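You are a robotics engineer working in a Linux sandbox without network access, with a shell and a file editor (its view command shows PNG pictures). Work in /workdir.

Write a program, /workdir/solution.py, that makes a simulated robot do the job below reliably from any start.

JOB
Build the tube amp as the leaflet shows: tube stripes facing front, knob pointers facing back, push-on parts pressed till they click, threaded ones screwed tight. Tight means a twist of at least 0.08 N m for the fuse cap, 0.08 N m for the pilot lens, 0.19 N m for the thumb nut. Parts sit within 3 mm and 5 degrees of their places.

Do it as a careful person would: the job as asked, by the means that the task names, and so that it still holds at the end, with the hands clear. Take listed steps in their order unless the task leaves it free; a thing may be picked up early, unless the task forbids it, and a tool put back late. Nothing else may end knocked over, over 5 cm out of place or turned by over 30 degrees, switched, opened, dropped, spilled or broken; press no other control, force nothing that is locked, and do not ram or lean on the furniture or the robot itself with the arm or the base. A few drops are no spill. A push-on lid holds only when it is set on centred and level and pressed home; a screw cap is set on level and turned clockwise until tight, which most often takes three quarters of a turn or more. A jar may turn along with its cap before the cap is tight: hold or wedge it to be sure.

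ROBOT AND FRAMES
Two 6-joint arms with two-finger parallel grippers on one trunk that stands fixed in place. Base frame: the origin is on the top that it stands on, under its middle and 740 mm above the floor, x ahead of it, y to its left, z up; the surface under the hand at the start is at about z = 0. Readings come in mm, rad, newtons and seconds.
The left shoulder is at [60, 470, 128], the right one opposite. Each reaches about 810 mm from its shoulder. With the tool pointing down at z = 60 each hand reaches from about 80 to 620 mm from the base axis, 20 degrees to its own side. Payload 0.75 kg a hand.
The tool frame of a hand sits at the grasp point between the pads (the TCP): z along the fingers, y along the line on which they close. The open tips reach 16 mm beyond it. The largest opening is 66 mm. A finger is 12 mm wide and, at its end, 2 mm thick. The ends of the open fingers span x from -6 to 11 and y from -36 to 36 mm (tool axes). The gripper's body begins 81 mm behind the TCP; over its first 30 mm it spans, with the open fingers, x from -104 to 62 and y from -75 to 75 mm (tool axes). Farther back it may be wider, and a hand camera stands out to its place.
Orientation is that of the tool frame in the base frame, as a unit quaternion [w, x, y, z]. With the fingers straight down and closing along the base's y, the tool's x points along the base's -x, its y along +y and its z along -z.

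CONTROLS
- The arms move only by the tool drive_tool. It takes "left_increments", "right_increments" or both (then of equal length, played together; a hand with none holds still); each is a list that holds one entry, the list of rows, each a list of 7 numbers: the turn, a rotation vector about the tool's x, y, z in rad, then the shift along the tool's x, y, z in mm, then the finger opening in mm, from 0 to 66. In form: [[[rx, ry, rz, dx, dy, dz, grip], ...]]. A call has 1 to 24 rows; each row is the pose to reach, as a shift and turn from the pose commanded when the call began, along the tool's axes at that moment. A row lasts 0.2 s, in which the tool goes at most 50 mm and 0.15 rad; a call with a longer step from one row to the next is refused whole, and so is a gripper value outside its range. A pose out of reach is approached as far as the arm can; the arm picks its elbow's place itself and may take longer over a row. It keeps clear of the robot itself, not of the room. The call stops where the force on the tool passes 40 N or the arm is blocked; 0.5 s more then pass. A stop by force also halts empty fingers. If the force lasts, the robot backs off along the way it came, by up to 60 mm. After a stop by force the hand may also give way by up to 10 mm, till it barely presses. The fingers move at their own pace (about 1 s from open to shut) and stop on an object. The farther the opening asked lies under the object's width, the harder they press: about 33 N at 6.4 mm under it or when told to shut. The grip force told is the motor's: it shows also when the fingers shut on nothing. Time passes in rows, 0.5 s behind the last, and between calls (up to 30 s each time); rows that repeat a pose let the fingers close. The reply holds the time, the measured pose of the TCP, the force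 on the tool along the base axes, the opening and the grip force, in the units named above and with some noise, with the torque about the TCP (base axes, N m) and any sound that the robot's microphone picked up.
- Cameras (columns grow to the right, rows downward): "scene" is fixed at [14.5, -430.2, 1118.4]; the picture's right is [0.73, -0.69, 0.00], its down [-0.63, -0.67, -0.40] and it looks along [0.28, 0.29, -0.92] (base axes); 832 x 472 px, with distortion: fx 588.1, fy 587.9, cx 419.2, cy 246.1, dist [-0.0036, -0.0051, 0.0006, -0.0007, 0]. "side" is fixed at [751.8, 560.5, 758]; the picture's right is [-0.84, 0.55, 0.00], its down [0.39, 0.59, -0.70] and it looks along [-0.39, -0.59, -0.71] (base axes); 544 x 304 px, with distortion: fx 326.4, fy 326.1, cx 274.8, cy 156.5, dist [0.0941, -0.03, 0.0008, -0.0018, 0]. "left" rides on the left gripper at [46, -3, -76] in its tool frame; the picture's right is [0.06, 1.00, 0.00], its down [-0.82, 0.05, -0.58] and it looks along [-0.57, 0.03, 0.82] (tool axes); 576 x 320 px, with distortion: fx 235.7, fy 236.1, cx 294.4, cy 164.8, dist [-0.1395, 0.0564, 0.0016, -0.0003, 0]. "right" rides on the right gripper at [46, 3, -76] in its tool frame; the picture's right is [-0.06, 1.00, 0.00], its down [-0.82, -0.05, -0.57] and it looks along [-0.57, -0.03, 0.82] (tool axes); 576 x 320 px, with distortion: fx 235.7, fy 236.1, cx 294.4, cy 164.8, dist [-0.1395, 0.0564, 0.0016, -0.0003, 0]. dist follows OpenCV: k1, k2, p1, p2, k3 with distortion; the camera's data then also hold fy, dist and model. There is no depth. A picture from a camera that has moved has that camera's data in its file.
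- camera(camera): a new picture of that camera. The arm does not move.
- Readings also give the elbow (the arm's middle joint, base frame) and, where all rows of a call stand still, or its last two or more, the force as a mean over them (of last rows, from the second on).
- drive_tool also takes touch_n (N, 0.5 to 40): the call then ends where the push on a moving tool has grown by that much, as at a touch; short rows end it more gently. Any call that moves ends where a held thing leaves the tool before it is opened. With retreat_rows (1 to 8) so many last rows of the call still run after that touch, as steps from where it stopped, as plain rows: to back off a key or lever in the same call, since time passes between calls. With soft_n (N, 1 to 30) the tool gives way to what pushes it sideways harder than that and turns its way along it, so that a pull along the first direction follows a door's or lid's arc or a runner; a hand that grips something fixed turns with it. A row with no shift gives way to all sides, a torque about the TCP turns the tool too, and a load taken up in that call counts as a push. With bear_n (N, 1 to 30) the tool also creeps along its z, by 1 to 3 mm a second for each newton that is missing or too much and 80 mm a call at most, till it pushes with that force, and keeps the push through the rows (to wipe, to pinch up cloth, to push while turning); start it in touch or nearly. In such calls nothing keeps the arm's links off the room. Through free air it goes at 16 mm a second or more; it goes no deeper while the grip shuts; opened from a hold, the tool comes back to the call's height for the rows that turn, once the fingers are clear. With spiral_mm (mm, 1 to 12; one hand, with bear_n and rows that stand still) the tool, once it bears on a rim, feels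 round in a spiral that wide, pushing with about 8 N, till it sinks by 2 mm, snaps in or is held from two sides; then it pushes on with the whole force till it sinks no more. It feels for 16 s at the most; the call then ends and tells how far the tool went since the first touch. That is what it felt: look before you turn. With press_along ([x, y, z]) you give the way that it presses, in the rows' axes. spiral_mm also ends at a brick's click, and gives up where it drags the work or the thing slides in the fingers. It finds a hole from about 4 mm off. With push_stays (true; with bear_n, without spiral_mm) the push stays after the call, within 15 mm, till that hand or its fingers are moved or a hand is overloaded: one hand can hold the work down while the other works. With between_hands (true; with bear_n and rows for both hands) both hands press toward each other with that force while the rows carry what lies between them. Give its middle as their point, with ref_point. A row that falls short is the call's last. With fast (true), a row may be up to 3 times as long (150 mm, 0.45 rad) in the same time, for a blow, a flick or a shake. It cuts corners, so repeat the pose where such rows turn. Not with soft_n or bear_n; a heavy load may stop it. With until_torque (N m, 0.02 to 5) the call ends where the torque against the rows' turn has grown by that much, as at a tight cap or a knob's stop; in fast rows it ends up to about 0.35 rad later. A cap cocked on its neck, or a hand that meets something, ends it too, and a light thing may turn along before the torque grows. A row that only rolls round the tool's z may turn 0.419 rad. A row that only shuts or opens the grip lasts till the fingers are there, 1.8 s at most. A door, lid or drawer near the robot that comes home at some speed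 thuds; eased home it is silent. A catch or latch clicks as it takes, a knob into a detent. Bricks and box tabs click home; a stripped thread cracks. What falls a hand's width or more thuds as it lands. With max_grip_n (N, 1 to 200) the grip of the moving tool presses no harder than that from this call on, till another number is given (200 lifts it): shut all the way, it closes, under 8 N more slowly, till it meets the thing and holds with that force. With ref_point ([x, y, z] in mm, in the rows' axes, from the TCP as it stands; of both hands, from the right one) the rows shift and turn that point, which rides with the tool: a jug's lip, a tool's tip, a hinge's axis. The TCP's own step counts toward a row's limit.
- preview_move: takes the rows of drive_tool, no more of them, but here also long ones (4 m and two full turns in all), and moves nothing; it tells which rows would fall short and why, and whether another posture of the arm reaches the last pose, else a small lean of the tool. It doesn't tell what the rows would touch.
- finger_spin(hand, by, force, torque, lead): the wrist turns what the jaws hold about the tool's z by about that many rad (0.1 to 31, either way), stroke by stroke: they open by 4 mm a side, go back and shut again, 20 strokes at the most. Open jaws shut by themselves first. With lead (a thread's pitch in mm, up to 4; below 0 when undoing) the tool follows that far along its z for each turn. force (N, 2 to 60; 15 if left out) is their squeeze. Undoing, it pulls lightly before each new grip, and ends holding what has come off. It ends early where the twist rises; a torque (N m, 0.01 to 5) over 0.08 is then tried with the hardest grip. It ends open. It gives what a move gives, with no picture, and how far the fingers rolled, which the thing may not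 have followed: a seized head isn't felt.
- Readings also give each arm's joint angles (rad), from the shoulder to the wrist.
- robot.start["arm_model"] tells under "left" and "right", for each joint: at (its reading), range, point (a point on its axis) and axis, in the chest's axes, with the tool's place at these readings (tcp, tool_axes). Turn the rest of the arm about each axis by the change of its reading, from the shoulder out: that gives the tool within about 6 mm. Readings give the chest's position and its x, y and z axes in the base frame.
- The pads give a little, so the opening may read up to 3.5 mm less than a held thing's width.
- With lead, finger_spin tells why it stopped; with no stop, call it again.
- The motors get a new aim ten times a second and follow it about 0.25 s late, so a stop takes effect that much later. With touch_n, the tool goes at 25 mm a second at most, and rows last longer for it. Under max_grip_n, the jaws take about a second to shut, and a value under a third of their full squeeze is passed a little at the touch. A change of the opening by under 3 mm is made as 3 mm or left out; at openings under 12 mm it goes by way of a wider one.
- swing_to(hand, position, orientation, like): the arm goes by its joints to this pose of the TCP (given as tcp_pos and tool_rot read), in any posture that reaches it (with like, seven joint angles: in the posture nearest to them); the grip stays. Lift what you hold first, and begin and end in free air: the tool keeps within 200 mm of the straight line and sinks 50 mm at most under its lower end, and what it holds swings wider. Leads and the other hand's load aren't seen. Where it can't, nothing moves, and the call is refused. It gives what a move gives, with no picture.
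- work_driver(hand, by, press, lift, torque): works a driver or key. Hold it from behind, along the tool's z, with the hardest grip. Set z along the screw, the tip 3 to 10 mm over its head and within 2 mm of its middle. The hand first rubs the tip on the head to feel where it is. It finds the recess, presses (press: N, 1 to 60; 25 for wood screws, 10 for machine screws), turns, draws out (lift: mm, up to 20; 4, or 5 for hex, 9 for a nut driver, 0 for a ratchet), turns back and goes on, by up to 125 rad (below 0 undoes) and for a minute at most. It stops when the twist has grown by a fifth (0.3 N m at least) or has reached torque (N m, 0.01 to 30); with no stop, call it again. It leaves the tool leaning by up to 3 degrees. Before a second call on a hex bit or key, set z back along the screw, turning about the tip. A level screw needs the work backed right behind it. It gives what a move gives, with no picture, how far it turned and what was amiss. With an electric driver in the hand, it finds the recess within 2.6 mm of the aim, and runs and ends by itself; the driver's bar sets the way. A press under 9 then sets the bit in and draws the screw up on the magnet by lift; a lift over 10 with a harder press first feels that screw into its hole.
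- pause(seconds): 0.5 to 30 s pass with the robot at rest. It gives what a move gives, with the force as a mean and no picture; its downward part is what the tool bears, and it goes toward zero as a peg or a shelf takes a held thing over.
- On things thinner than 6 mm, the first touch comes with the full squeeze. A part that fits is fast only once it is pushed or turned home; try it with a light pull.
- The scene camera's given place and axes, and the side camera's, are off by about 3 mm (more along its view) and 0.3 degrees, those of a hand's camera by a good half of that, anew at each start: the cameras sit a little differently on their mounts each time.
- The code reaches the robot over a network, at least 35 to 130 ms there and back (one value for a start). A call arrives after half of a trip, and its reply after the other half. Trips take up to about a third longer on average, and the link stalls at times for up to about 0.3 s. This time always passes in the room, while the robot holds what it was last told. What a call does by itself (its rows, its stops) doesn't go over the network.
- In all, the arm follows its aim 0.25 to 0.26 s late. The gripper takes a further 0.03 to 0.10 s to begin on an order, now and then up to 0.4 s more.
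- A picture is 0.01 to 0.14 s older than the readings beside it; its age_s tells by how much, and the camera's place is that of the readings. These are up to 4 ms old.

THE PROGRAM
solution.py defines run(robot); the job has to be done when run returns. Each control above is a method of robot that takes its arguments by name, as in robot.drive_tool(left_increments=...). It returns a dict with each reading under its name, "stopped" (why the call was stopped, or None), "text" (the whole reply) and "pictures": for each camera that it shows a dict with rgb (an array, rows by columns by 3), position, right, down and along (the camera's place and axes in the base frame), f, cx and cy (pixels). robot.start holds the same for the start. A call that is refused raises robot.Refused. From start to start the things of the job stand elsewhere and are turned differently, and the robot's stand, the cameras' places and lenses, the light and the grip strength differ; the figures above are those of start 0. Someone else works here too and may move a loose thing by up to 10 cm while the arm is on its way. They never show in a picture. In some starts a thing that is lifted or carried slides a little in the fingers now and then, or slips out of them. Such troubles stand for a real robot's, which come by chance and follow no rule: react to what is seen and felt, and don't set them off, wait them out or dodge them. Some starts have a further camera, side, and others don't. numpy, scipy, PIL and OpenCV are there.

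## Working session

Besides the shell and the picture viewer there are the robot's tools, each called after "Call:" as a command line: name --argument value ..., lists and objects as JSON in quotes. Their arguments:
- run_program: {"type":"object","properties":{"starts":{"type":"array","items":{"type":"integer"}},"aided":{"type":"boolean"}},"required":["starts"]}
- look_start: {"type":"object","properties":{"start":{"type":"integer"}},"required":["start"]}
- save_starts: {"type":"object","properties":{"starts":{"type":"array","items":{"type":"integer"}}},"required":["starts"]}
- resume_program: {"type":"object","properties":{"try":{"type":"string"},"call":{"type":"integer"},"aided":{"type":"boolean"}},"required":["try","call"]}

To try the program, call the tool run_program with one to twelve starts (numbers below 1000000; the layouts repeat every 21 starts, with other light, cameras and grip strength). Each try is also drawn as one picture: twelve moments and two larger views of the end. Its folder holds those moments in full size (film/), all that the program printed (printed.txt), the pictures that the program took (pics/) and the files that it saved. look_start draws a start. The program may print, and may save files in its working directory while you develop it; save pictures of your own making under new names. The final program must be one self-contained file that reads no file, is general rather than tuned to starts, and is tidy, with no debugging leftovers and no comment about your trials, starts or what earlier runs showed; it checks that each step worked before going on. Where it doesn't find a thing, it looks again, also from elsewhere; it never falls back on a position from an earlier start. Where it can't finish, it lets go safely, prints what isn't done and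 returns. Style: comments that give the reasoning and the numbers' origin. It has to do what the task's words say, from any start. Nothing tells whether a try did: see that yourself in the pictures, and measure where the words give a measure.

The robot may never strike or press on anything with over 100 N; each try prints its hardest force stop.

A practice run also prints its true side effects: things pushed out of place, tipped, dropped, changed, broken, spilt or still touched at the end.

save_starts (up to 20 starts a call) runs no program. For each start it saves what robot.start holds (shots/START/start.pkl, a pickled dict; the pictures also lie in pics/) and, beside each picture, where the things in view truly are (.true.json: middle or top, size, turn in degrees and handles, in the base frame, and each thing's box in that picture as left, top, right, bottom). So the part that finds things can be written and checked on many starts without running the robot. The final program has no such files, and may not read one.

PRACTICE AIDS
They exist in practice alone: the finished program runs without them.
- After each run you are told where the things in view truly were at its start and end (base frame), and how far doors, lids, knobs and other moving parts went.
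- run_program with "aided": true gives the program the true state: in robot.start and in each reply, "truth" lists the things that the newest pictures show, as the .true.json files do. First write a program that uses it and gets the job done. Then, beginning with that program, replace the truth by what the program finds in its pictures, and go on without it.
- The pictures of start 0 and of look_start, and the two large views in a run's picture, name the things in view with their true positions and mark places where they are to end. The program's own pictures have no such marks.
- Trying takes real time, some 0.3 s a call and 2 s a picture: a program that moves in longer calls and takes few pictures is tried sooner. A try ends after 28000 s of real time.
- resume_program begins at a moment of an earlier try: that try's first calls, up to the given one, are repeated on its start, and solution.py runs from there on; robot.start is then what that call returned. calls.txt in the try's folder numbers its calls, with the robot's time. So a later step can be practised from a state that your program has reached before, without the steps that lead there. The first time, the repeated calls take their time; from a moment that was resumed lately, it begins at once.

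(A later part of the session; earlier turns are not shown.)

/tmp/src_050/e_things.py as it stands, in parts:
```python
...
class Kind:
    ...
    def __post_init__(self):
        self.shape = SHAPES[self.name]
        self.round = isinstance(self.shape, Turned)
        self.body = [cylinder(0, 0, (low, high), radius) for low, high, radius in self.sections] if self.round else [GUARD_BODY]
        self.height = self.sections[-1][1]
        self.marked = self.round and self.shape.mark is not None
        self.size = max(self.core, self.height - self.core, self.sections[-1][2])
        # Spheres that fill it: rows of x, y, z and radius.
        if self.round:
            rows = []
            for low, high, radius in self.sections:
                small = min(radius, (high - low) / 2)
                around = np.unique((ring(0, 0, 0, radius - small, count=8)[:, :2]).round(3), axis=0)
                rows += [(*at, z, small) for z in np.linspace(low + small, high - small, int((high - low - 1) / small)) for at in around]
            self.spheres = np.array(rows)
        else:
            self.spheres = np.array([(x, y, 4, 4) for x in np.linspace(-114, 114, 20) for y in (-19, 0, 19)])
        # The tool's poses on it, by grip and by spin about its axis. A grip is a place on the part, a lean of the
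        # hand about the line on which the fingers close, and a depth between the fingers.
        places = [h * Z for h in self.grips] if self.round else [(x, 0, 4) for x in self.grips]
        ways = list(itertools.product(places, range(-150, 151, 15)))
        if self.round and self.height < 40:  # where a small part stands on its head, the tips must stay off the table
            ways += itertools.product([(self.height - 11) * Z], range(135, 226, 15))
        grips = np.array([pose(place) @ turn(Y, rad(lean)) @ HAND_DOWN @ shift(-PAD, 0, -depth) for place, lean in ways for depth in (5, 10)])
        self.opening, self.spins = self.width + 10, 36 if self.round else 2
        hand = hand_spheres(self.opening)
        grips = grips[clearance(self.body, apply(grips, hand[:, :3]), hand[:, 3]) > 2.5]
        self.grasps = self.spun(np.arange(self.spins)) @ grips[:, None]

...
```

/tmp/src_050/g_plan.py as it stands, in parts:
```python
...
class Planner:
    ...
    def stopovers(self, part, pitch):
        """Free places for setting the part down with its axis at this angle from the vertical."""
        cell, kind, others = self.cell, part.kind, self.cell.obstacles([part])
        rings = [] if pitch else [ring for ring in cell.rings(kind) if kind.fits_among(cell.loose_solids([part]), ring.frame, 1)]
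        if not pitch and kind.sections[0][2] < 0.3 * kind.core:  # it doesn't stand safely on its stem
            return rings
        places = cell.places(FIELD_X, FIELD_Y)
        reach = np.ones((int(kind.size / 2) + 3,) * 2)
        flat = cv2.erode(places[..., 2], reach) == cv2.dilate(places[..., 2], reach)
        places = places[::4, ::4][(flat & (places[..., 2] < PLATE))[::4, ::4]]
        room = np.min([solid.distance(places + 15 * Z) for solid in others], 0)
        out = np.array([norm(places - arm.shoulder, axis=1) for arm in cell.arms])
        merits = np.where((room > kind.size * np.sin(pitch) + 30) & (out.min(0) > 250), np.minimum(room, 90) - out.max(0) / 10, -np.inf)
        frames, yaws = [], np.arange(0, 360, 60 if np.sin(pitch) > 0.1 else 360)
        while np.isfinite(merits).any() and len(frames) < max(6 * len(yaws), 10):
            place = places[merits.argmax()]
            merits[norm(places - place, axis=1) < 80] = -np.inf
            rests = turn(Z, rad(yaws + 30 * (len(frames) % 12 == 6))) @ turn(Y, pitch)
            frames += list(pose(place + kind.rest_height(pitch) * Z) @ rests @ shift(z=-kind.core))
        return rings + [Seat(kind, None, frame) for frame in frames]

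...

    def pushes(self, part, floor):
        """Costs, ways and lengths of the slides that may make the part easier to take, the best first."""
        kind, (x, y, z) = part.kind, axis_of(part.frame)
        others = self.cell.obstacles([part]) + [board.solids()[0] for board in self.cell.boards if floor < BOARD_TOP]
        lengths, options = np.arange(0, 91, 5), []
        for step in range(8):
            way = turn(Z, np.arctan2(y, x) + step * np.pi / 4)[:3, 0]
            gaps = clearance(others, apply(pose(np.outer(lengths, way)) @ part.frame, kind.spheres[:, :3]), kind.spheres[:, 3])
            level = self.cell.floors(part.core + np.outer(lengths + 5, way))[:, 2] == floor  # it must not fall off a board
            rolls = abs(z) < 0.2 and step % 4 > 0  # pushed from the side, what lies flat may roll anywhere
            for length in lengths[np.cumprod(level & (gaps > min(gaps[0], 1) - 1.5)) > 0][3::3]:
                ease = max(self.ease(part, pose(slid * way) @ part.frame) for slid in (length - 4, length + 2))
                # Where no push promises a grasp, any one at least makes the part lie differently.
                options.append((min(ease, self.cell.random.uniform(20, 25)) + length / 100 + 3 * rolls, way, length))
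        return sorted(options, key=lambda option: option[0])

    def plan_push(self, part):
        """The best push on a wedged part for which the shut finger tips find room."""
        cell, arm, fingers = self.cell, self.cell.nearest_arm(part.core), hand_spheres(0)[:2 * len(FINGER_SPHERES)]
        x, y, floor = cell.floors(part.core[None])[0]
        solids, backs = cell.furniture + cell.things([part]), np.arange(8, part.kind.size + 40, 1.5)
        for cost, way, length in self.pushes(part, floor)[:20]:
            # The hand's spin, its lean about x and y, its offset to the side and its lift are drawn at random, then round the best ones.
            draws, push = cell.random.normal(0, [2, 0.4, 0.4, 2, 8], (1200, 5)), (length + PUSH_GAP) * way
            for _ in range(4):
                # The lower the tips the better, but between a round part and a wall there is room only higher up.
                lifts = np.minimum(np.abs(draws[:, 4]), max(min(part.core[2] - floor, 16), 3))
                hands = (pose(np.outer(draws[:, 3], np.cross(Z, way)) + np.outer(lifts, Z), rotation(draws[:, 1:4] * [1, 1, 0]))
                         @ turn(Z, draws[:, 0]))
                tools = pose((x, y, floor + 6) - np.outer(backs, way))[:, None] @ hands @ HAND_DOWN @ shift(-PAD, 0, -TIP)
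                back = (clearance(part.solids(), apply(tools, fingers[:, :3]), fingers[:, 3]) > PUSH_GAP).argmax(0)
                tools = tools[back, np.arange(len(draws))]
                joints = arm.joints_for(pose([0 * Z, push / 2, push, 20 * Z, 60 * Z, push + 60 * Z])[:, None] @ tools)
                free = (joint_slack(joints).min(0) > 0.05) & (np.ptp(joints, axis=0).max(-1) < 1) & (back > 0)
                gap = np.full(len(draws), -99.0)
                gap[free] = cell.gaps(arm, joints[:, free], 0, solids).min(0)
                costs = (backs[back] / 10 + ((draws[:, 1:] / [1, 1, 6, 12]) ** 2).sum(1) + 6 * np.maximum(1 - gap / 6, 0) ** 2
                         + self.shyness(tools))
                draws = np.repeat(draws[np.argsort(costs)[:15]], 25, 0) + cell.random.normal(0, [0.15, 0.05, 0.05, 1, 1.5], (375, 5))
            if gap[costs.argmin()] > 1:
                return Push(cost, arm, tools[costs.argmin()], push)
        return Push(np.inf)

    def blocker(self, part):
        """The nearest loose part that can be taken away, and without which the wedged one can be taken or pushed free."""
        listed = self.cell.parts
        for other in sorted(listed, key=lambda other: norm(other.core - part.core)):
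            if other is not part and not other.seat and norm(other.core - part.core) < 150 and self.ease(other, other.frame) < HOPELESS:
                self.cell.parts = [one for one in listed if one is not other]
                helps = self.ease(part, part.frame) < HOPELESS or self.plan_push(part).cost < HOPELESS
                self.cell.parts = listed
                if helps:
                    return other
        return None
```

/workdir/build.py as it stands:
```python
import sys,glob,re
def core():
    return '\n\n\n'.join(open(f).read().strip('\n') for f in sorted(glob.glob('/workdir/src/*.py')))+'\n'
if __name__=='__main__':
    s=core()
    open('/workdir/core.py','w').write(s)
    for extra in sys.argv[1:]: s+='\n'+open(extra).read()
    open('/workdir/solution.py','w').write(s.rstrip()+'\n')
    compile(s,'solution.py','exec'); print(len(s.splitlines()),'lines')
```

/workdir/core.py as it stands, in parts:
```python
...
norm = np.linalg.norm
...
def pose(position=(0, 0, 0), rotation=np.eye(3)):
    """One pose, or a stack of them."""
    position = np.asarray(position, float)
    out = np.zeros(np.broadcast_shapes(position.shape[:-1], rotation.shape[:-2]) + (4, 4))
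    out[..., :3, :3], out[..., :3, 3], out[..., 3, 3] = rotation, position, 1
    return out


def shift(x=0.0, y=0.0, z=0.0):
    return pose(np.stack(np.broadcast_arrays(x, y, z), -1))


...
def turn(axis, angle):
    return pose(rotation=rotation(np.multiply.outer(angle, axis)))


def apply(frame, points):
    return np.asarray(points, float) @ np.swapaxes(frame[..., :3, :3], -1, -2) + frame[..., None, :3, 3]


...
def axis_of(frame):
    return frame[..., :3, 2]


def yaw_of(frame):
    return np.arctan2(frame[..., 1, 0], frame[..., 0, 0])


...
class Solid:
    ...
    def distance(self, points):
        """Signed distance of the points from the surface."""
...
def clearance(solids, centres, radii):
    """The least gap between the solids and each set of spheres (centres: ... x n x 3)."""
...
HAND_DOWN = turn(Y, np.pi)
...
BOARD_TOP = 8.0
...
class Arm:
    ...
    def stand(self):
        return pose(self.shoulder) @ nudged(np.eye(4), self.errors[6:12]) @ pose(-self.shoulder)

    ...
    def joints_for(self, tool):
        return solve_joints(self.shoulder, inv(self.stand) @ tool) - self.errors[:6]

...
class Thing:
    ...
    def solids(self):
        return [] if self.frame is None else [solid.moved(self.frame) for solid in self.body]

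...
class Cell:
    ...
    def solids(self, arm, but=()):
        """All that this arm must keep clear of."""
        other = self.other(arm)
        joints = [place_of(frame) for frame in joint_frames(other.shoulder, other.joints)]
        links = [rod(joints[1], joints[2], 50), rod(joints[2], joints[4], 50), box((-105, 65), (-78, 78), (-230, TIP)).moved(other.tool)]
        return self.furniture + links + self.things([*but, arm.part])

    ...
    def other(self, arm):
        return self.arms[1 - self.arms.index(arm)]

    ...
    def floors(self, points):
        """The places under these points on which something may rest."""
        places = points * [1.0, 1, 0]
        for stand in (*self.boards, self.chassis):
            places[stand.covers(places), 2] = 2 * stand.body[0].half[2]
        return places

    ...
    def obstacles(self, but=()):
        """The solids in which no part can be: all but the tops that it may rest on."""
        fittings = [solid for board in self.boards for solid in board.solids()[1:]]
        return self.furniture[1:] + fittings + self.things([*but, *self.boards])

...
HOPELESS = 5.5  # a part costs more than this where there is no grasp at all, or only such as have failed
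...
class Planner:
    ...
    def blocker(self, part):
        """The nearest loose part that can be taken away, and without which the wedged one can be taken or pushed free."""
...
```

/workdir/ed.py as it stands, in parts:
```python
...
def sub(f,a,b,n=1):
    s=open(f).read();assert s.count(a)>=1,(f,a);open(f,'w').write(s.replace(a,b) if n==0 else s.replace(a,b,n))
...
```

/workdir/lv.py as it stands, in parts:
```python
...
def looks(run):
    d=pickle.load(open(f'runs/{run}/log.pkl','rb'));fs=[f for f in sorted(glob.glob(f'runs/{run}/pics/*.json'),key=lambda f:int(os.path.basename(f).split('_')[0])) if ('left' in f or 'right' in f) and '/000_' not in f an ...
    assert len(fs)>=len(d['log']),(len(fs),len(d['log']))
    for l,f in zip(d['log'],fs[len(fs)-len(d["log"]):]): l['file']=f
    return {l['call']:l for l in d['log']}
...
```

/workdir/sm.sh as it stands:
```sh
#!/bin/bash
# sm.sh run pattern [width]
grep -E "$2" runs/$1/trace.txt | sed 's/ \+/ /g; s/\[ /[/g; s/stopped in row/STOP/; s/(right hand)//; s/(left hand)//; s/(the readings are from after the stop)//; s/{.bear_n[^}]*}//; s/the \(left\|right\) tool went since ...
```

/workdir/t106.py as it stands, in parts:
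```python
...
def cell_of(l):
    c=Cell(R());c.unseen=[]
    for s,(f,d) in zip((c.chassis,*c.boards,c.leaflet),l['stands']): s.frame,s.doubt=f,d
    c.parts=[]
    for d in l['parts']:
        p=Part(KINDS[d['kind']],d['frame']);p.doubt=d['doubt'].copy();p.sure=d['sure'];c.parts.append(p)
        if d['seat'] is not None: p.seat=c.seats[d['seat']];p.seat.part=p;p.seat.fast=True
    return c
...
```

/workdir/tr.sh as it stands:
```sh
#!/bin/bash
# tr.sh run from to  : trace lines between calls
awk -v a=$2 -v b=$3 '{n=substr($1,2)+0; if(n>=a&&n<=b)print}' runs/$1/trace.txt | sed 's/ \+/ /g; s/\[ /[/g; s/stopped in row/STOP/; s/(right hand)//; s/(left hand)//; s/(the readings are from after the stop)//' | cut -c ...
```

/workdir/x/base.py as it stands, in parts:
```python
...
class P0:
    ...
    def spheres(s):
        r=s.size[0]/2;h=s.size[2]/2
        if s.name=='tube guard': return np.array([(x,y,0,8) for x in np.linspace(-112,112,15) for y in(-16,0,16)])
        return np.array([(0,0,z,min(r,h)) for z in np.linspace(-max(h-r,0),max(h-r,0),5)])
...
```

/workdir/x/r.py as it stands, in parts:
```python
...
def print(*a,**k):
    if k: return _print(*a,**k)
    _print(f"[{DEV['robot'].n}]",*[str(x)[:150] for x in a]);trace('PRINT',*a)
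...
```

```bash
cd /workdir && cat > /tmp/e.py <<'EOF'
import sys; sys.path.insert(0,'/workdir')
from ed import sub
g='src/g_plan.py'
s=open(g).read()
a=s.index('    def pushes(self');b=s.index('    def plan_push(self')
new='''    def pushes(self, part, floor):
        """Costs, ways and lengths of the slides that may make the part easier to take, the best first.
        The ways go along and across the part, and along the edges between which it may lie."""
        cell, kind, axis = self.cell, part.kind, axis_of(part.frame)
        others = cell.obstacles([part]) + [board.solids()[0] for board in cell.boards if floor < BOARD_TOP]
        yaws = [np.arctan2(axis[1], axis[0]) + np.arange(8) * np.pi / 4]
        yaws += [yaw_of(stand.frame) + np.arange(4) * np.pi / 2 for stand in (cell.chassis, *cell.boards)
                 if 0 < stand.solids()[0].distance(part.core * [1, 1, 0] + (floor + 1) * Z) < 40]
        lengths, options = np.arange(0, 166, 5), []
        for way in turn(Z, np.concatenate(yaws))[:, :3, 0]:
            gaps = clearance(others, apply(pose(np.outer(lengths, way)) @ part.frame, kind.spheres[:, :3]), kind.spheres[:, 3])
            free = (gaps > min(gaps[0], 1) - 1.5) | (np.diff(gaps, prepend=gaps[0]) > -0.4) & (gaps > -8)  # it glides along what it grazes
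            level = cell.floors(part.core + np.outer(lengths + 5, way))[:, 2] == floor  # it must not fall off a board
            rolls = abs(axis[2]) < 0.2 and abs(axis @ way) < 0.95  # pushed from the side, what lies flat may roll anywhere
            for length in lengths[np.cumprod(level & free) > 0][3::3]:
                ease = max(self.ease(part, pose(slid * way) @ part.frame) for slid in (length - 4, length + 2))
                # Where no push promises a grasp, any short one at least makes the part lie differently.
                options.append((min(ease, cell.random.uniform(20, 25) + length / 30) + length / 100 + 3 * rolls, way, length))
                if ease < 0.15:
                    break
        return sorted(options, key=lambda option: option[0])

'''
open(g,'w').write(s[:a]+new+s[b:])
sub(g,'''                joints = arm.joints_for(pose([0 * Z, push / 2, push, 20 * Z, 60 * Z, push + 60 * Z])[:, None] @ tools)''',
'''                joints = arm.joints_for(pose([*np.linspace(0, push, 3 + length // 50), 20 * Z, 60 * Z, push + 60 * Z])[:, None] @ tools)''')
EOF
python3 /tmp/e.py && python3 build.py && sed -n 1,40p t106.py
```

```text
2467 lines
# twin discrimination for the big tubes on logged inspections
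from lv import *


from core import *
class R:
    class Refused(Exception): pass
    def __init__(s): s.start=pickle.load(open('shots/0/start.pkl','rb'))
def cell_of(l):
    c=Cell(R());c.unseen=[]
    for s,(f,d) in zip((c.chassis,*c.boards,c.leaflet),l['stands']): s.frame,s.doubt=f,d
    c.parts=[]
    for d in l['parts']:
        p=Part(KINDS[d['kind']],d['frame']);p.doubt=d['doubt'].copy();p.sure=d['sure'];c.parts.append(p)
        if d['seat'] is not None: p.seat=c.seats[d['seat']];p.seat.part=p;p.seat.fast=True
    return c
def vw(l):
    pic=json.load(open(l['file']));pic['rgb']=np.array(Image.open(l['file'][:-4]+'png').convert('RGB'));v=View(pic)
    v.frame=l['frame'];v.doubt=l['vdoubt'];v.rgb=pic['rgb'];v.block_fingers(inv(l['frame'])@l['tool'],l['width']);return v
def inspections(run,pat):
    L=looks(run);keys=sorted(L);n=0
    for line in open(f'runs/{run}/trace.txt'):
        m=re.match(r'\[(\d+)\] EXAMINE (.*) v(\d+)',line)
        if m: n=int(m[3])
        m=re.match(r'\[(\d+)\] INSPECT (TROUBLE the )?('+pat+r')@\[(.*?)\]',line)
        if m:
            i=keys.index(int(m[1]));ls=[L[k] for k in keys[i-n+1:i+1]];yield int(m[1]),m[3],np.array(m[4].split(),float),ls
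if __name__=='__main__':
  for run in sys.argv[1:]:
    out=[]
    for call,name,at,ls in inspections(run,'power tube|rectifier'):
        c=cell_of(ls[-1]);p=min([p for p in c.parts if p.kind.name==name],key=lambda p:norm(p.core-at))
        if p.sure: continue
        V=[vw(l) for l in ls];s=c.examine(p,V)[0];t=p.taken_for(KINDS[p.kind.twin]);c.parts[c.parts.index(p)]=t;s2=c.examine(t,V)[0]
        out.append(f'{name[0]} v{len(V)} {s:.2f}/{s2:.2f}')
    print(run,*out,sep='  ',flush=True)
```

```bash
cd /workdir && cat > t142.py <<'EOF'
from t106 import *
import time
np.set_printoptions(precision=2,suppress=True,linewidth=200)
L=looks('051_start265')
for n in map(int,sys.argv[1:]):
    k=max(k for k in L if k<=n+3)
    c=cell_of(L[k]);P=Planner(c)
    for a in c.arms: a.joints=a.joints_for(shift(200, np.sign(a.shoulder[1]) * 560, 300) @ HAND_DOWN)
    sh=[p for p in c.parts if p.kind.name=='shield' and not p.seat][0]
    t=time.time();o=P.pushes(sh,0);print(n,sh.core,axis_of(sh.frame),[(round(x,1),w[:2].round(2).tolist(),int(l)) for x,w,l in o[:4]],round(time.time()-t,1))
    p=P.plan_push(sh);print('   push',round(p.cost,1),p.shift,round(time.time()-t,1))
    if p.cost>HOPELESS:
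        o=P.blocker(sh);print('   blocker',o and (o.kind.name,o.core),round(time.time()-t,1))
EOF
python3 t142.py 803 819 830 & python3 t142.py 842 867 880 > /tmp/o2; wait; cat /tmp/o2
```

```text
803 [381.38 138.69  20.86] [-0.81 -0.58 -0.08] [(np.float64(3.6), [-1.0, -0.0], 15), (np.float64(3.6), [-1.0, 0.0], 15), (np.float64(3.6), [-0.99, 0.17], 15), (np.float64(3.7), [-0.99, 0.17], 30)] 10.5
   push 3.6 [-18.  -0.   0.] 23.0
819 [354.51 125.46  11.48] [ 0.99 -0.05 -0.1 ] [(np.float64(1.7), [-1.0, 0.0], 165), (np.float64(1.7), [-1.0, -0.0], 165), (np.float64(1.7), [-1.0, 0.05], 165), (np.float64(2.2), [-1.0, -0.0], 150)] 12.0
   push 20.8 [18.   -0.04  0.  ] 46.9
   blocker ('power tube', array([311.49, 184.13,  69.68])) 61.6
830 [365.78 130.5   13.85] [ 0.99  0.13 -0.  ] [(np.float64(2.0), [-1.0, 0.01], 165), (np.float64(2.0), [-1.0, -0.0], 165), (np.float64(21.3), [1.0, -0.01], 15), (np.float64(21.4), [1.0, 0.0], 15)] 8.2
   push 21.2 [-17.85  -2.31   0.  ] 25.6
   blocker ('power tube', array([311.49, 184.13,  69.68])) 36.7
842 [394.53 133.07  15.18] [ 0.99  0.14 -0.  ] [(np.float64(21.3), [-1.0, 0.01], 15), (np.float64(22.2), [-1.0, -0.0], 15), (np.float64(22.7), [-0.99, -0.14], 45), (np.float64(22.9), [1.0, -0.01], 15)] 7.4
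   push 21.2 [-18.    -0.02   0.  ] 16.9
   blocker ('capacitor', array([463.22, 151.08,  22.97])) 28.8
867 [404.47 130.02  15.09] [0.99 0.13 0.  ] [(np.float64(22.0), [-1.0, -0.0], 30), (np.float64(22.3), [-1.0, 0.0], 15), (np.float64(23.2), [-0.99, -0.13], 15), (np.float64(23.5), [-1.0, 0.0], 45)] 6.1
   push inf None 61.3
   blocker ('capacitor', array([463.22, 151.08,  22.97])) 72.7
880 [404.71 129.06  14.93] [0.99 0.14 0.02] [(np.float64(22.0), [-1.0, -0.0], 30), (np.float64(22.3), [-1.0, 0.0], 15), (np.float64(23.2), [-0.99, -0.14], 15), (np.float64(23.5), [-1.0, 0.0], 45)] 6.3
   push inf None 62.2
   blocker ('capacitor', array([463.22, 151.08,  22.97])) 73.6
```

```bash
cd /workdir && cat > /tmp/e.py <<'EOF'
import sys; sys.path.insert(0,'/workdir')
from ed import sub
g='src/g_plan.py'
sub(g,'''        if not pitch and kind.sections[0][2] < 0.3 * kind.core:  # it doesn't stand safely on its stem
''','''        if not pitch and kind.wobbly:
''')
sub('src/e_things.py','''        self.size = max(''','''        self.wobbly = self.sections[0][2] < 0.3 * self.core  # it doesn't stand safely on its stem
        self.size = max(''')
sub(g,'''        """The nearest loose part that can be taken away, and without which the wedged one can be taken or pushed free."""''',
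'''        """A loose part nearby that can be taken away, and without which the wedged one can be taken or pushed free."""''')
sub(g,'''key=lambda other: norm(other.core - part.core)):''','''key=lambda other: (other.kind.wobbly, norm(other.core - part.core))):''')
EOF
python3 /tmp/e.py && python3 build.py && (python3 t142.py 819 & python3 t142.py 830 > /tmp/o2; wait; cat /tmp/o2) | cut -c1-150; ./go.sh "('051_start265',793)" "[10,11,12]"
```

```text
2468 lines
819 [354.51 125.46  11.48] [ 0.99 -0.05 -0.1 ] [(np.float64(1.7), [-1.0, 0.0], 165), (np.float64(1.7), [-1.0, -0.0], 165), (np.float64(1.7), [-1.0, 0.
   push 20.8 [18.   -0.04  0.  ] 46.2
   blocker ('capacitor', array([463.22, 151.08,  22.97])) 69.7
830 [365.78 130.5   13.85] [ 0.99  0.13 -0.  ] [(np.float64(2.0), [-1.0, 0.01], 165), (np.float64(2.0), [-1.0, -0.0], 165), (np.float64(21.3), [1.0, -
   push 21.2 [-17.85  -2.31   0.  ] 24.5
   blocker ('capacitor', array([463.22, 151.08,  22.97])) 37.3
2617 lines
```

Call:
resume_program --try "051_start265" --call 793 --aided false

```text
start 265: the program ran to its end; ended at 2306 s after 232 calls; force stops 0; side effects: none; picture: runs/052_start265/film.png
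truly, at the start (base frame, mm): amp chassis middle [325.0, -75.0, 90.0], turned -90.0 degrees; tube guard middle [340.0, -455.0, 24.0], turned 0.0 degrees; small tube middle [244.0, 307.0, 38.0], turned -90.0 degrees; tube shield middle [388.0, 326.0, 23.0], turned 80.0 degrees; small tube middle [244.0, 245.0, 38.0], turned -90.0 degrees; tube shield middle [372.0, 245.0, 39.0], turned -90.0 degrees; small tube middle [244.0, 183.0, 38.0], turned -90.0 degrees; tube shield middle [380.0, 139.0, 22.0], turned -123.0 degrees; power tube middle [308.0, 245.0, 56.0], turned -65.0 degrees; power tube middle [308.0, 183.0, 56.0], turned -125.0 degrees; rectifier tube middle [308.0, 307.0, 52.0], turned -75.0 degrees; filter capacitor middle [459.0, 283.0, 22.0], turned -77.0 degrees; filter capacitor middle [460.0, 150.0, 22.0], turned -18.0 degrees; amp knob middle [245.0, -327.0, 17.0], turned -140.0 degrees; amp knob middle [305.0, -327.0, 17.0], turned -60.0 degrees; amp knob middle [355.0, -338.0, 17.0], turned 104.0 degrees
truly, at the end (base frame, mm): amp chassis middle [325.0, -75.0, 90.0], turned -90.0 degrees; tube guard middle [340.0, -455.0, 24.0], turned 0.0 degrees; small tube middle [265.0, 29.0, 86.0], turned -46.0 degrees; tube shield middle [265.0, -17.0, 87.0], turned -154.0 degrees; small tube middle [265.0, -63.0, 86.0], turned -129.0 degrees; tube shield middle [265.0, 29.0, 87.0], turned 28.0 degrees; small tube middle [265.0, -17.0, 86.0], turned -134.0 degrees; tube shield middle [265.0, -63.0, 87.0], turned -107.0 degrees; power tube middle [307.0, 246.0, 56.0], turned -65.0 degrees; power tube middle [307.0, 184.0, 56.0], turned -125.0 degrees; rectifier tube middle [308.0, 308.0, 52.0], turned -75.0 degrees; filter capacitor middle [399.0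, -105.0, 94.0], turned -64.0 degrees; filter capacitor middle [399.0, -47.0, 94.0], turned 118.0 degrees; amp knob middle [253.0, -109.0, 68.0], turned -91.0 degrees; amp knob middle [253.0, -187.0, 68.0], turned -92.0 degrees; amp knob middle [253.0, -148.0, 68.0], turned -90.0 degrees
['12@1023'] 3 cpu 99 wall 519
```

```bash
cd /workdir; ./sm.sh 052_start265 "SEAT|INSPECT|PLAN|BLOCKER|SET_IN|TROUBLE" 170; for r in 245 246 247 248 249 250 260; do echo == $r; ./sm.sh 051_start$r "PLAN_PUSH|BLOCKER|TROUBLE|FIND_PARTS" 150; done
```

```text
[794] SEAT 10 shield
[805] INSPECT shield@[388. 128. 15.] ax[99. 13. 0.] 
[805] PLAN_PUSH shield@[388. 128. 15.] ax[99. 13. 0.] cost 20.7 left tilt 12 at [345.1 129.9 30.4] push [18. -0.1 0. ]
[805] PLAN_PUSH shield@[388. 128. 15.] ax[99. 13. 0.] cost 0.9 left tilt 12 at [346.8 129.3 31.8] push [93. 0. 0.]
[805] BLOCKER capacitor@[463. 151. 23.] ax[34. 94. -7.]
[810] INSPECT capacitor@[462. 150. 23.] ax[-32. -95. 0.] 
[810] PLAN_AWAY capacitor left cost 1.6 to [95.1 57. 13.6]
[823] SET_IN rel[-1. -0.2 1.7] tilt0.3 yaw-1
[830] INSPECT shield@[388. 128. 16.] ax[99. 13. -0.] 
[830] PLAN_PUSH shield@[388. 128. 16.] ax[99. 13. -0.] cost 0.9 left tilt 31 at [345.1 138. 28.9] push [93. 0. 0.]
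[845] INSPECT shield@[471. 121. 14.] ax[99. -10. -0.] 
[845] PLAN shield left cost 3.0 tilt 0/0 at [-2.5 0. 40. ] to [64.5 198.8 14.8] stroke 0.0
[860] SET_IN rel[-0.3 -0. 0.3] tilt0.2 yaw0
[867] INSPECT shield@[79. 173. 15.] ax[50. -87. 0.] 
[867] PLAN shield right cost 1.5 tilt 45/45 at [-1.8 0. 51.8] to seat stroke 0.5
[904] SET_IN rel[-0.1 0.8 2.3] tilt0.3 yaw120
[909] CHECK_SEATED 1.5 rel[-0.1 0.1 1.5] tilt0.4 yaw120 
[909] SEAT 11 capacitor
[917] INSPECT capacitor@[130. 78. 15.] ax[87. 50. -0.] 
[917] PLAN capacitor left cost 3.2 tilt 31/60 at [-2.1 0.3 53.3] to [128. -68. 0.] stroke 0.0
[933] SET_IN rel[-0.2 0.2 1. ] tilt0.1 yaw-103
[942] INSPECT capacitor@[128. -69. 39.] ax[-0. -0. 100.] 
[942] PLAN capacitor right cost 0.2 tilt 15/15 at [0.6 0.3 35.6] to seat stroke 2.4
[960] SET_IN rel[-0.8 -0.1 1.2] tilt0.3 yaw150
[967] CHECK_SEATED 0.2 rel[0. 0.1 0.2] tilt0.3 yaw150 
[967] SEAT 12 capacitor
[975] INSPECT capacitor@[462. 284. 23.] ax[-98. -19. 0.] 
[975] PLAN capacitor left cost 2.7 tilt 45/45 at [-1.8 -0.1 39.8] to [128. -196. 0.] stroke 0.0
[979] INSPECT power tube@[311. 247. 70.] ax[-0. -0. 100.] 
[979] PLAN capacitor left cost 2.7 tilt 45/45 at [-1.8 -0.1 39.8] to [128. 76. 0.] stroke 0.0
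[991] SET_IN rel[0.6 -1.2 -0.3] tilt0.2 yaw-114
[998] INSPECT capacitor@[129. 74. 40.] ax[0. 0. 100.] 
[998] PLAN capacitor right cost 0.2 tilt 15/15 at [-0.3 -0.6 61.6] to seat stroke 1.9
[1018] SET_IN rel[-0.7 1.1 2.1] tilt0.3 yaw-150
[1023] CHECK_SEATED 0.3 rel[-0.1 -0.1 0.3] tilt0.4 yaw-150 
== 245
[126] FIND_PARTS missing [] guard@[338. -452. 28.] ax[-1. 2. 100.] rectifier@[321. 303. 67.] ax[-0. -5. 100.] pilot lens@[429. -350. 26.] ax[-29. 2. 9
== 246
[120] FIND_PARTS missing [] guard@[344. -453. 30.] ax[-1. -0. 100.] rectifier@[307. 308. 66.] ax[-2. -2. 100.] pilot lens@[426. -346. 25.] ax[-18. -8.
== 247
[125] FIND_PARTS missing [] guard@[342. -462. 29.] ax[-0. 2. 100.] rectifier@[303. 299. 67.] ax[-2. -3. 100.] pilot lens@[390. -382. 23.] ax[-25. -9. 
[704] FILL TROUBLE the left arm can't go straight there
[819] SET_IN TROUBLE the shield has levered another part out
[819] FILL TROUBLE the shield has levered another part out
[1191] SET_IN TROUBLE the right arm was stopped on its way: STOP 5 : the held thing left the tool; the commanded pose is now the measured one
[1191] FILL TROUBLE the right arm was stopped on its way: STOP 5 : the held thing left the tool; the commanded pose is now the measured one
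[1205] FIND_PARTS missing [] thumb nut@[184. -389. 8.] ax[-2. -9. 100.]
[1218] PLAN_PUSH thumb nut@[184. -388. 5.] ax[-0. 0. 100.] cost 1.1 right tilt 16 at [194.2 -407.2 23. ] push [-8.7 47.2 0. ]
[1419] SET_IN TROUBLE the right arm was stopped on its way: STOP 6 : the held thing left the tool; the commanded pose is now the measured one
[1419] FILL TROUBLE the right arm was stopped on its way: STOP 6 : the held thing left the tool; the commanded pose is now the measured one
[1434] FIND_PARTS missing [] thumb nut@[472. -391. 11.] ax[-3. 17. 98.]
== 248
[125] FIND_PARTS missing [] guard@[345. -450. 28.] ax[-0. 1. 100.] rectifier@[311. 316. 65.] ax[-2. -3. 100.] pilot lens@[404. -380. 25.] ax[-35. 16. 
[134] PLAN_PUSH fuse cap@[433. -297. 20.] ax[-98. -21. -0.] cost 0.4 right tilt 10 at [447. -291.1 42.1] push [-32.2 -7. 0. ]
[491] FILL TROUBLE the knob faces the wrong way
== 249
[126] FIND_PARTS missing [] guard@[356. -457. 28.] ax[1. 1. 100.] rectifier@[311. 311. 67.] ax[-3. 1. 100.] pilot lens@[450. -389. 25.] ax[-12. 12. 99
[610] PLAN_PUSH shield@[447. 328. 22.] ax[8. -100. -0.] cost 0.3 left tilt 22 at [445.1 370.3 31. ] push [2.8 -32.9 0. ]
== 250
[121] FIND_PARTS missing [] guard@[345. -450. 29.] ax[-0. -2. 100.] rectifier@[317. 305. 67.] ax[2. -0. 100.] pilot lens@[465. -382. 25.] ax[-16. -9. 
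[351] INSPECT TROUBLE the knob@[245. -295. 17.] ax[-10. -41. 91.] 
[351] FILL TROUBLE a knob is not where it seemed to be
[367] FIND_PARTS missing [] knob@[258. -378. 20.] ax[9. 5. 99.]
== 260
[130] FIND_PARTS missing [] guard@[349. -466. 28.] ax[1. -1. 100.] rectifier@[314. 307. 65.] ax[3. -3. 100.] pilot lens@[385. -408. 16.] ax[15. -15. -
[139] INSPECT TROUBLE the pilot lens@[386. -408. 21.] ax[12. 9. -99.] 
[761] FILL TROUBLE the left arm was stopped: STOP 4 : the held thing left the tool; the commanded pose is now the measured one
[779] FIND_PARTS missing [] capacitor@[458. 234. 21.] ax[-99. 12. -1.]
```

```bash
cd /workdir && ./tr.sh 051_start247 690 722 170 | grep -v "look " | head -50; python3 - <<'EOF'
import cv2,numpy as np
im=cv2.imread('runs/051_start247/film.png');print(im.shape)
EOF
```

```text
[690] l look_from_best>travel 20 t1480 p[59.3 322.4 154.1] w38.8 F[-0.9 3.9 0.1] Tz0.03/-0.08 
[691] l look_from_best>travel 4 t1481 p[58.7 316.1 114.4] w38.8 F[0.8 -1.5 2.5] Tz0.01/0.09 
[692] MATCH v3 0.79 0.00
[692] EXAMINE rectifier v3 [142, 40, 0]
[693] l look_from_best>travel 20 t1488 p[89.4 312. 175.4] w38.8 F[-9.4 8.7 -2.9] Tz-0.01/-0.02 
[694] l look_from_best>travel 4 t1489 p[109.6 297. 127.2] w38.8 F[-9.7 6.5 -0.6] Tz-0.03/-0.01 
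[695] MATCH v4 0.79 0.03
[695] EXAMINE rectifier v4 [143, 42, 3]
[696] l look_from_best>travel 13 t1496 p[95.4 349.2 128.6] w38.8 F[10.2 -4.1 1. ] Tz0.05/-0.09 
[697] MATCH v5 0.78 0.02
[697] EXAMINE rectifier v5 [141, 41, 2]
[698] l look_from_best>travel 15 t1502 p[85.1 395. 116.4] w38.8 F[0.2 -0.1 4.1] Tz-0.02/-0.14 
[699] MATCH v6 0.76 0.03
[699] EXAMINE rectifier v6 [138, 37, 3]
[700] l look_from_best>travel 18 t1510 p[114.7 365.8 114.5] w38.8 F[-10.8 1.3 -0.3] Tz0.02/0.11 
[701] MATCH v7 0.76 0.05
[701] EXAMINE rectifier v7 [134, 33, 5]
[701] INSPECT rectifier@[303. 303. 66.] ax[-0. -0. 100.] 
[701] PLAN shield left cost 2.8 tilt 30/60 at [-2.2 -0.2 31.2] to seat stroke 0.0
[702] l grip>travel 20 t1518 p[198.7 226.6 104.1] w38.8 F[8.8 -3.9 -1.4] Tz-0.03/-0.02 
[703] l grip>travel 5 t1520 p[201.5 214.1 66.6] w38.8 F[0.5 0.8 2.9] Tz-0.02/-0.02 
[704] SIGHT True 0.99 moved [1.4 -2. 0.3 0.4 0.4 0.9] 
[704] FILL TROUBLE the left arm can't go straight there
[704] PRINT Trouble: the left arm can't go straight there.
[705] l park>travel 20 t1525 p[67.8 603.1 277.4] w38.8 F[1.1 -0.4 -5.6] Tz-0.03/0.04 
[706] l park>travel 4 t1526 p[4.3 614.6 301.1] w38.8 F[1.5 -0.5 -6.2] Tz-0.02/0.03 
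[707] SEAT 10 shield
[708] l look_from_best>travel 20 t1534 p[172.4 242.6 91.6] w38.8 F[1.7 -2. 4.5] Tz-0.04/0.09 
[709] l look_from_best>travel 2 t1535 p[166.1 231.7 84.4] w38.8 F[0. -0.1 2.9] Tz-0.03/0.08 
[711] l look_from_best>travel 20 t1540 p[221.1 209.7 91.8] w38.8 F[-12.6 8.1 -1.9] Tz0.02/-0.02 
[712] l look_from_best>travel 13 t1543 p[235.9 208.6 74.3] w38.8 F[-8.4 4.1 0. ] Tz-0.02/0.01 
[713] MATCH v2 0.83 1.00
[713] EXAMINE shield v2 [156, 8, 100]
[713] INSPECT shield@[444. 181. 23.] ax[-75. 67. 0.] 
[713] PLAN shield left cost 3.5 tilt 30/60 at [-2.2 0.2 51.2] to [80. 124. 0.] stroke 0.0
[714] l look_from_best>travel 7 t1551 p[258. 314. 83.2] w38.8 F[16.3 -1.4 -1.9] Tz-0.01/-0.16 
[716] l look_from_best>travel 20 t1556 p[159.1 243.7 97.4] w38.8 F[10.5 -8.8 -1.2] Tz-0.03/0.09 
[717] l look_from_best>travel 4 t1558 p[148.2 226.2 110.1] w38.8 F[9.4 -10.5 0.2] Tz-0.02/0.12 
[718] MATCH v2 0.92 1.00
[718] EXAMINE capacitor v2 [169, 22, 100]
[718] INSPECT capacitor@[428. 239. 23.] ax[78. 62. 0.] 
[719] l look_from_best>travel 20 t1564 p[25.4 249.3 183.4] w38.8 F[2.4 -10.1 0.7] Tz-0.05/0.13 
[720] l look_from_best>travel 5 t1566 p[6.4 258.2 133.9] w38.8 F[-1.1 -1.3 4.6] Tz-0.01/0.16 
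[722] l look_from_best>travel 20 t1571 p[-76.8 307.3 67.3] w38.8 F[7.3 -5.4 -0.3] Tz0.03/-0.15 
(1000, 1280, 3)
```

View /workdir/runs/051_start247/film.png

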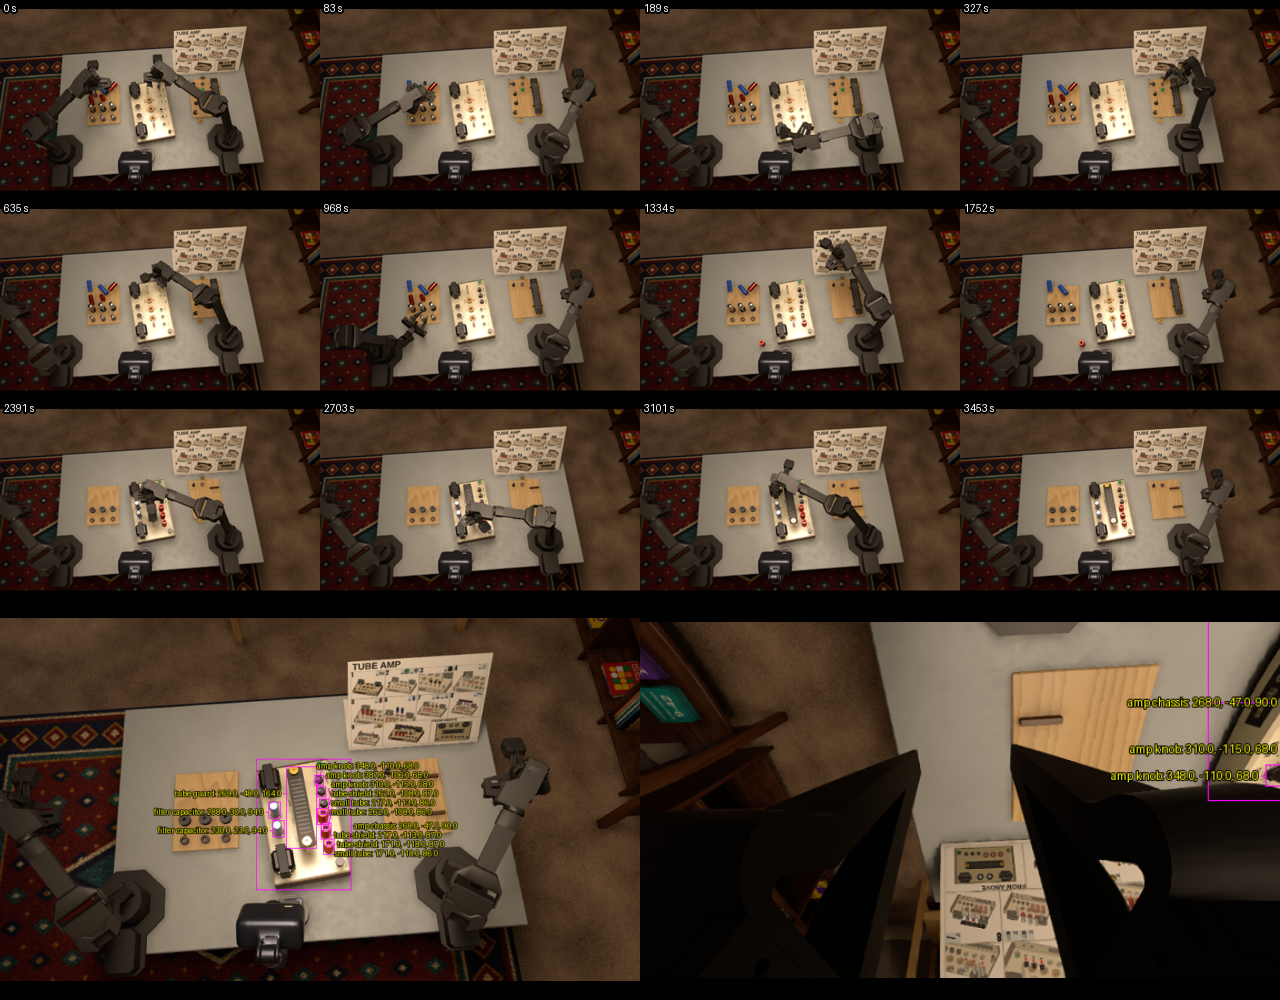

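```bash
cd /workdir && for r in 245 246 247 248 249 250 260 265; do echo -n "$r: "; grep "READ_MARK" runs/051_start$r/trace.txt | awk '{printf "%s ", $3}'; echo; done; n=$(grep "SEAT 15" runs/051_start248/trace.txt | head -1 | tr -dc '0-9 ' | awk '{print $1}'); m=$(grep "SEAT 16" runs/051_start248/trace.txt | head -1 | tr -dc '0-9 ' | awk '{print $1}'); ./tr.sh 051_start248 $n $m 150 | grep -E "MATCH|SIGHT|SET_IN|PRESS|CHECK|READ|PLAN"; ./sm.sh 051_start247 "held thing left" 200
```

```text
245: 1.8 -1.7 0.4 0.0 1.1 -1.4 
246: -0.3 -0.5 1.5 1.8 -0.1 -2.7 
247: 0.3 0.2 0.8 -0.8 -0.8 -1.0 
248: 1.1 -7.7 -0.6 -0.6 1.1 -0.9 2.7 
249: -0.6 2.0 0.0 0.8 -0.6 -0.3 
250: -0.1 0.5 0.5 -1.0 0.1 0.5 
260: 0.7 0.6 -0.5 -0.6 -1.8 -1.2 
265: -0.1 -3.5 -0.7 -1.7 
[988] MATCH v2 0.72 0.77 rel[-0.3 -0.1 -0.4] tilt0.6 yaw-1
[988] READ_MARK -0.9 rel[-0.3 -0.1 -0.4] tilt0.6 yaw-1 
[994] MATCH v2 0.75 0.80
[994] PLAN rectifier left cost 0.2 tilt 15/15 at [0.6 -0.2 54.4] to seat stroke 0.0
[997] SIGHT True 0.68 moved [-3.5 0.7 0.1 -1.3 -1.9 -1.7] 
[1003] SIGHT True 0.63 moved [0.4 1.7 0. -1.7 1.4 0.3] 
[1005] SIGHT True 0.64 moved [-0.5 -0.2 0.2 -0.2 0.4 0.5] 
[1013] SET_IN rel[-1.1 0.6 -1.3] tilt0.6 yaw0
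[1016] SIGHT True 0.56 moved [1.5 2.4 -0.3 -0.9 1.7 -2.9] rel[0.8 -1.8 -2.9] tilt2.9 yaw0 
[1016] CHECK_SEATED -2.9 rel[0.8 -1.8 -2.9] tilt2.9 yaw0 
[1018] MATCH v1 0.72 0.70 rel[0.5 0. -0.2] tilt0.5 yaw3
[1020] MATCH v2 0.68 0.78 rel[0.7 0.1 -0.1] tilt0.9 yaw3
[1020] READ_MARK 2.7 rel[0.7 0.1 -0.1] tilt0.9 yaw3 
[1191] r set_in>travel 20 t2433 p[-102.1 -266.6 96.7] w0.0 F[1.4 2.3 1.9] Tz-0.01/0.01 STOP 5 : the held thing left the tool
[1191] SET_IN TROUBLE the right arm was stopped on its way: STOP 5 : the held thing left the tool; the commanded pose is now the measured one
[1191] FILL TROUBLE the right arm was stopped on its way: STOP 5 : the held thing left the tool; the commanded pose is now the measured one
[1191] PRINT Trouble: the right arm was stopped on its way: STOP 5 : the held thing left the tool; the commanded pose is now the measured one.
[1419] r set_in>travel 20 t2940 p[188. -300.3 112.6] w0.0 F[3.5 1.3 2.1] Tz0.02/-0.01 STOP 6 : the held thing left the tool
[1419] SET_IN TROUBLE the right arm was stopped on its way: STOP 6 : the held thing left the tool; the commanded pose is now the measured one
[1419] FILL TROUBLE the right arm was stopped on its way: STOP 6 : the held thing left the tool; the commanded pose is now the measured one
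[1419] PRINT Trouble: the right arm was stopped on its way: STOP 6 : the held thing left the tool; the commanded pose is now the measured one.
```

```bash
cd /workdir && python3 build.py && rm -rf /tmp/src_053 && cp -r src /tmp/src_053 && cp solution.py /tmp/solution_053.py && python3 -c "import ast;ast.parse(open('solution.py').read())" && grep -c "open(\|pickle" solution.py; awk '{ if (length($0)>150) c++ } END {print c+0}' solution.py
```

```text
2468 lines
0
0
```

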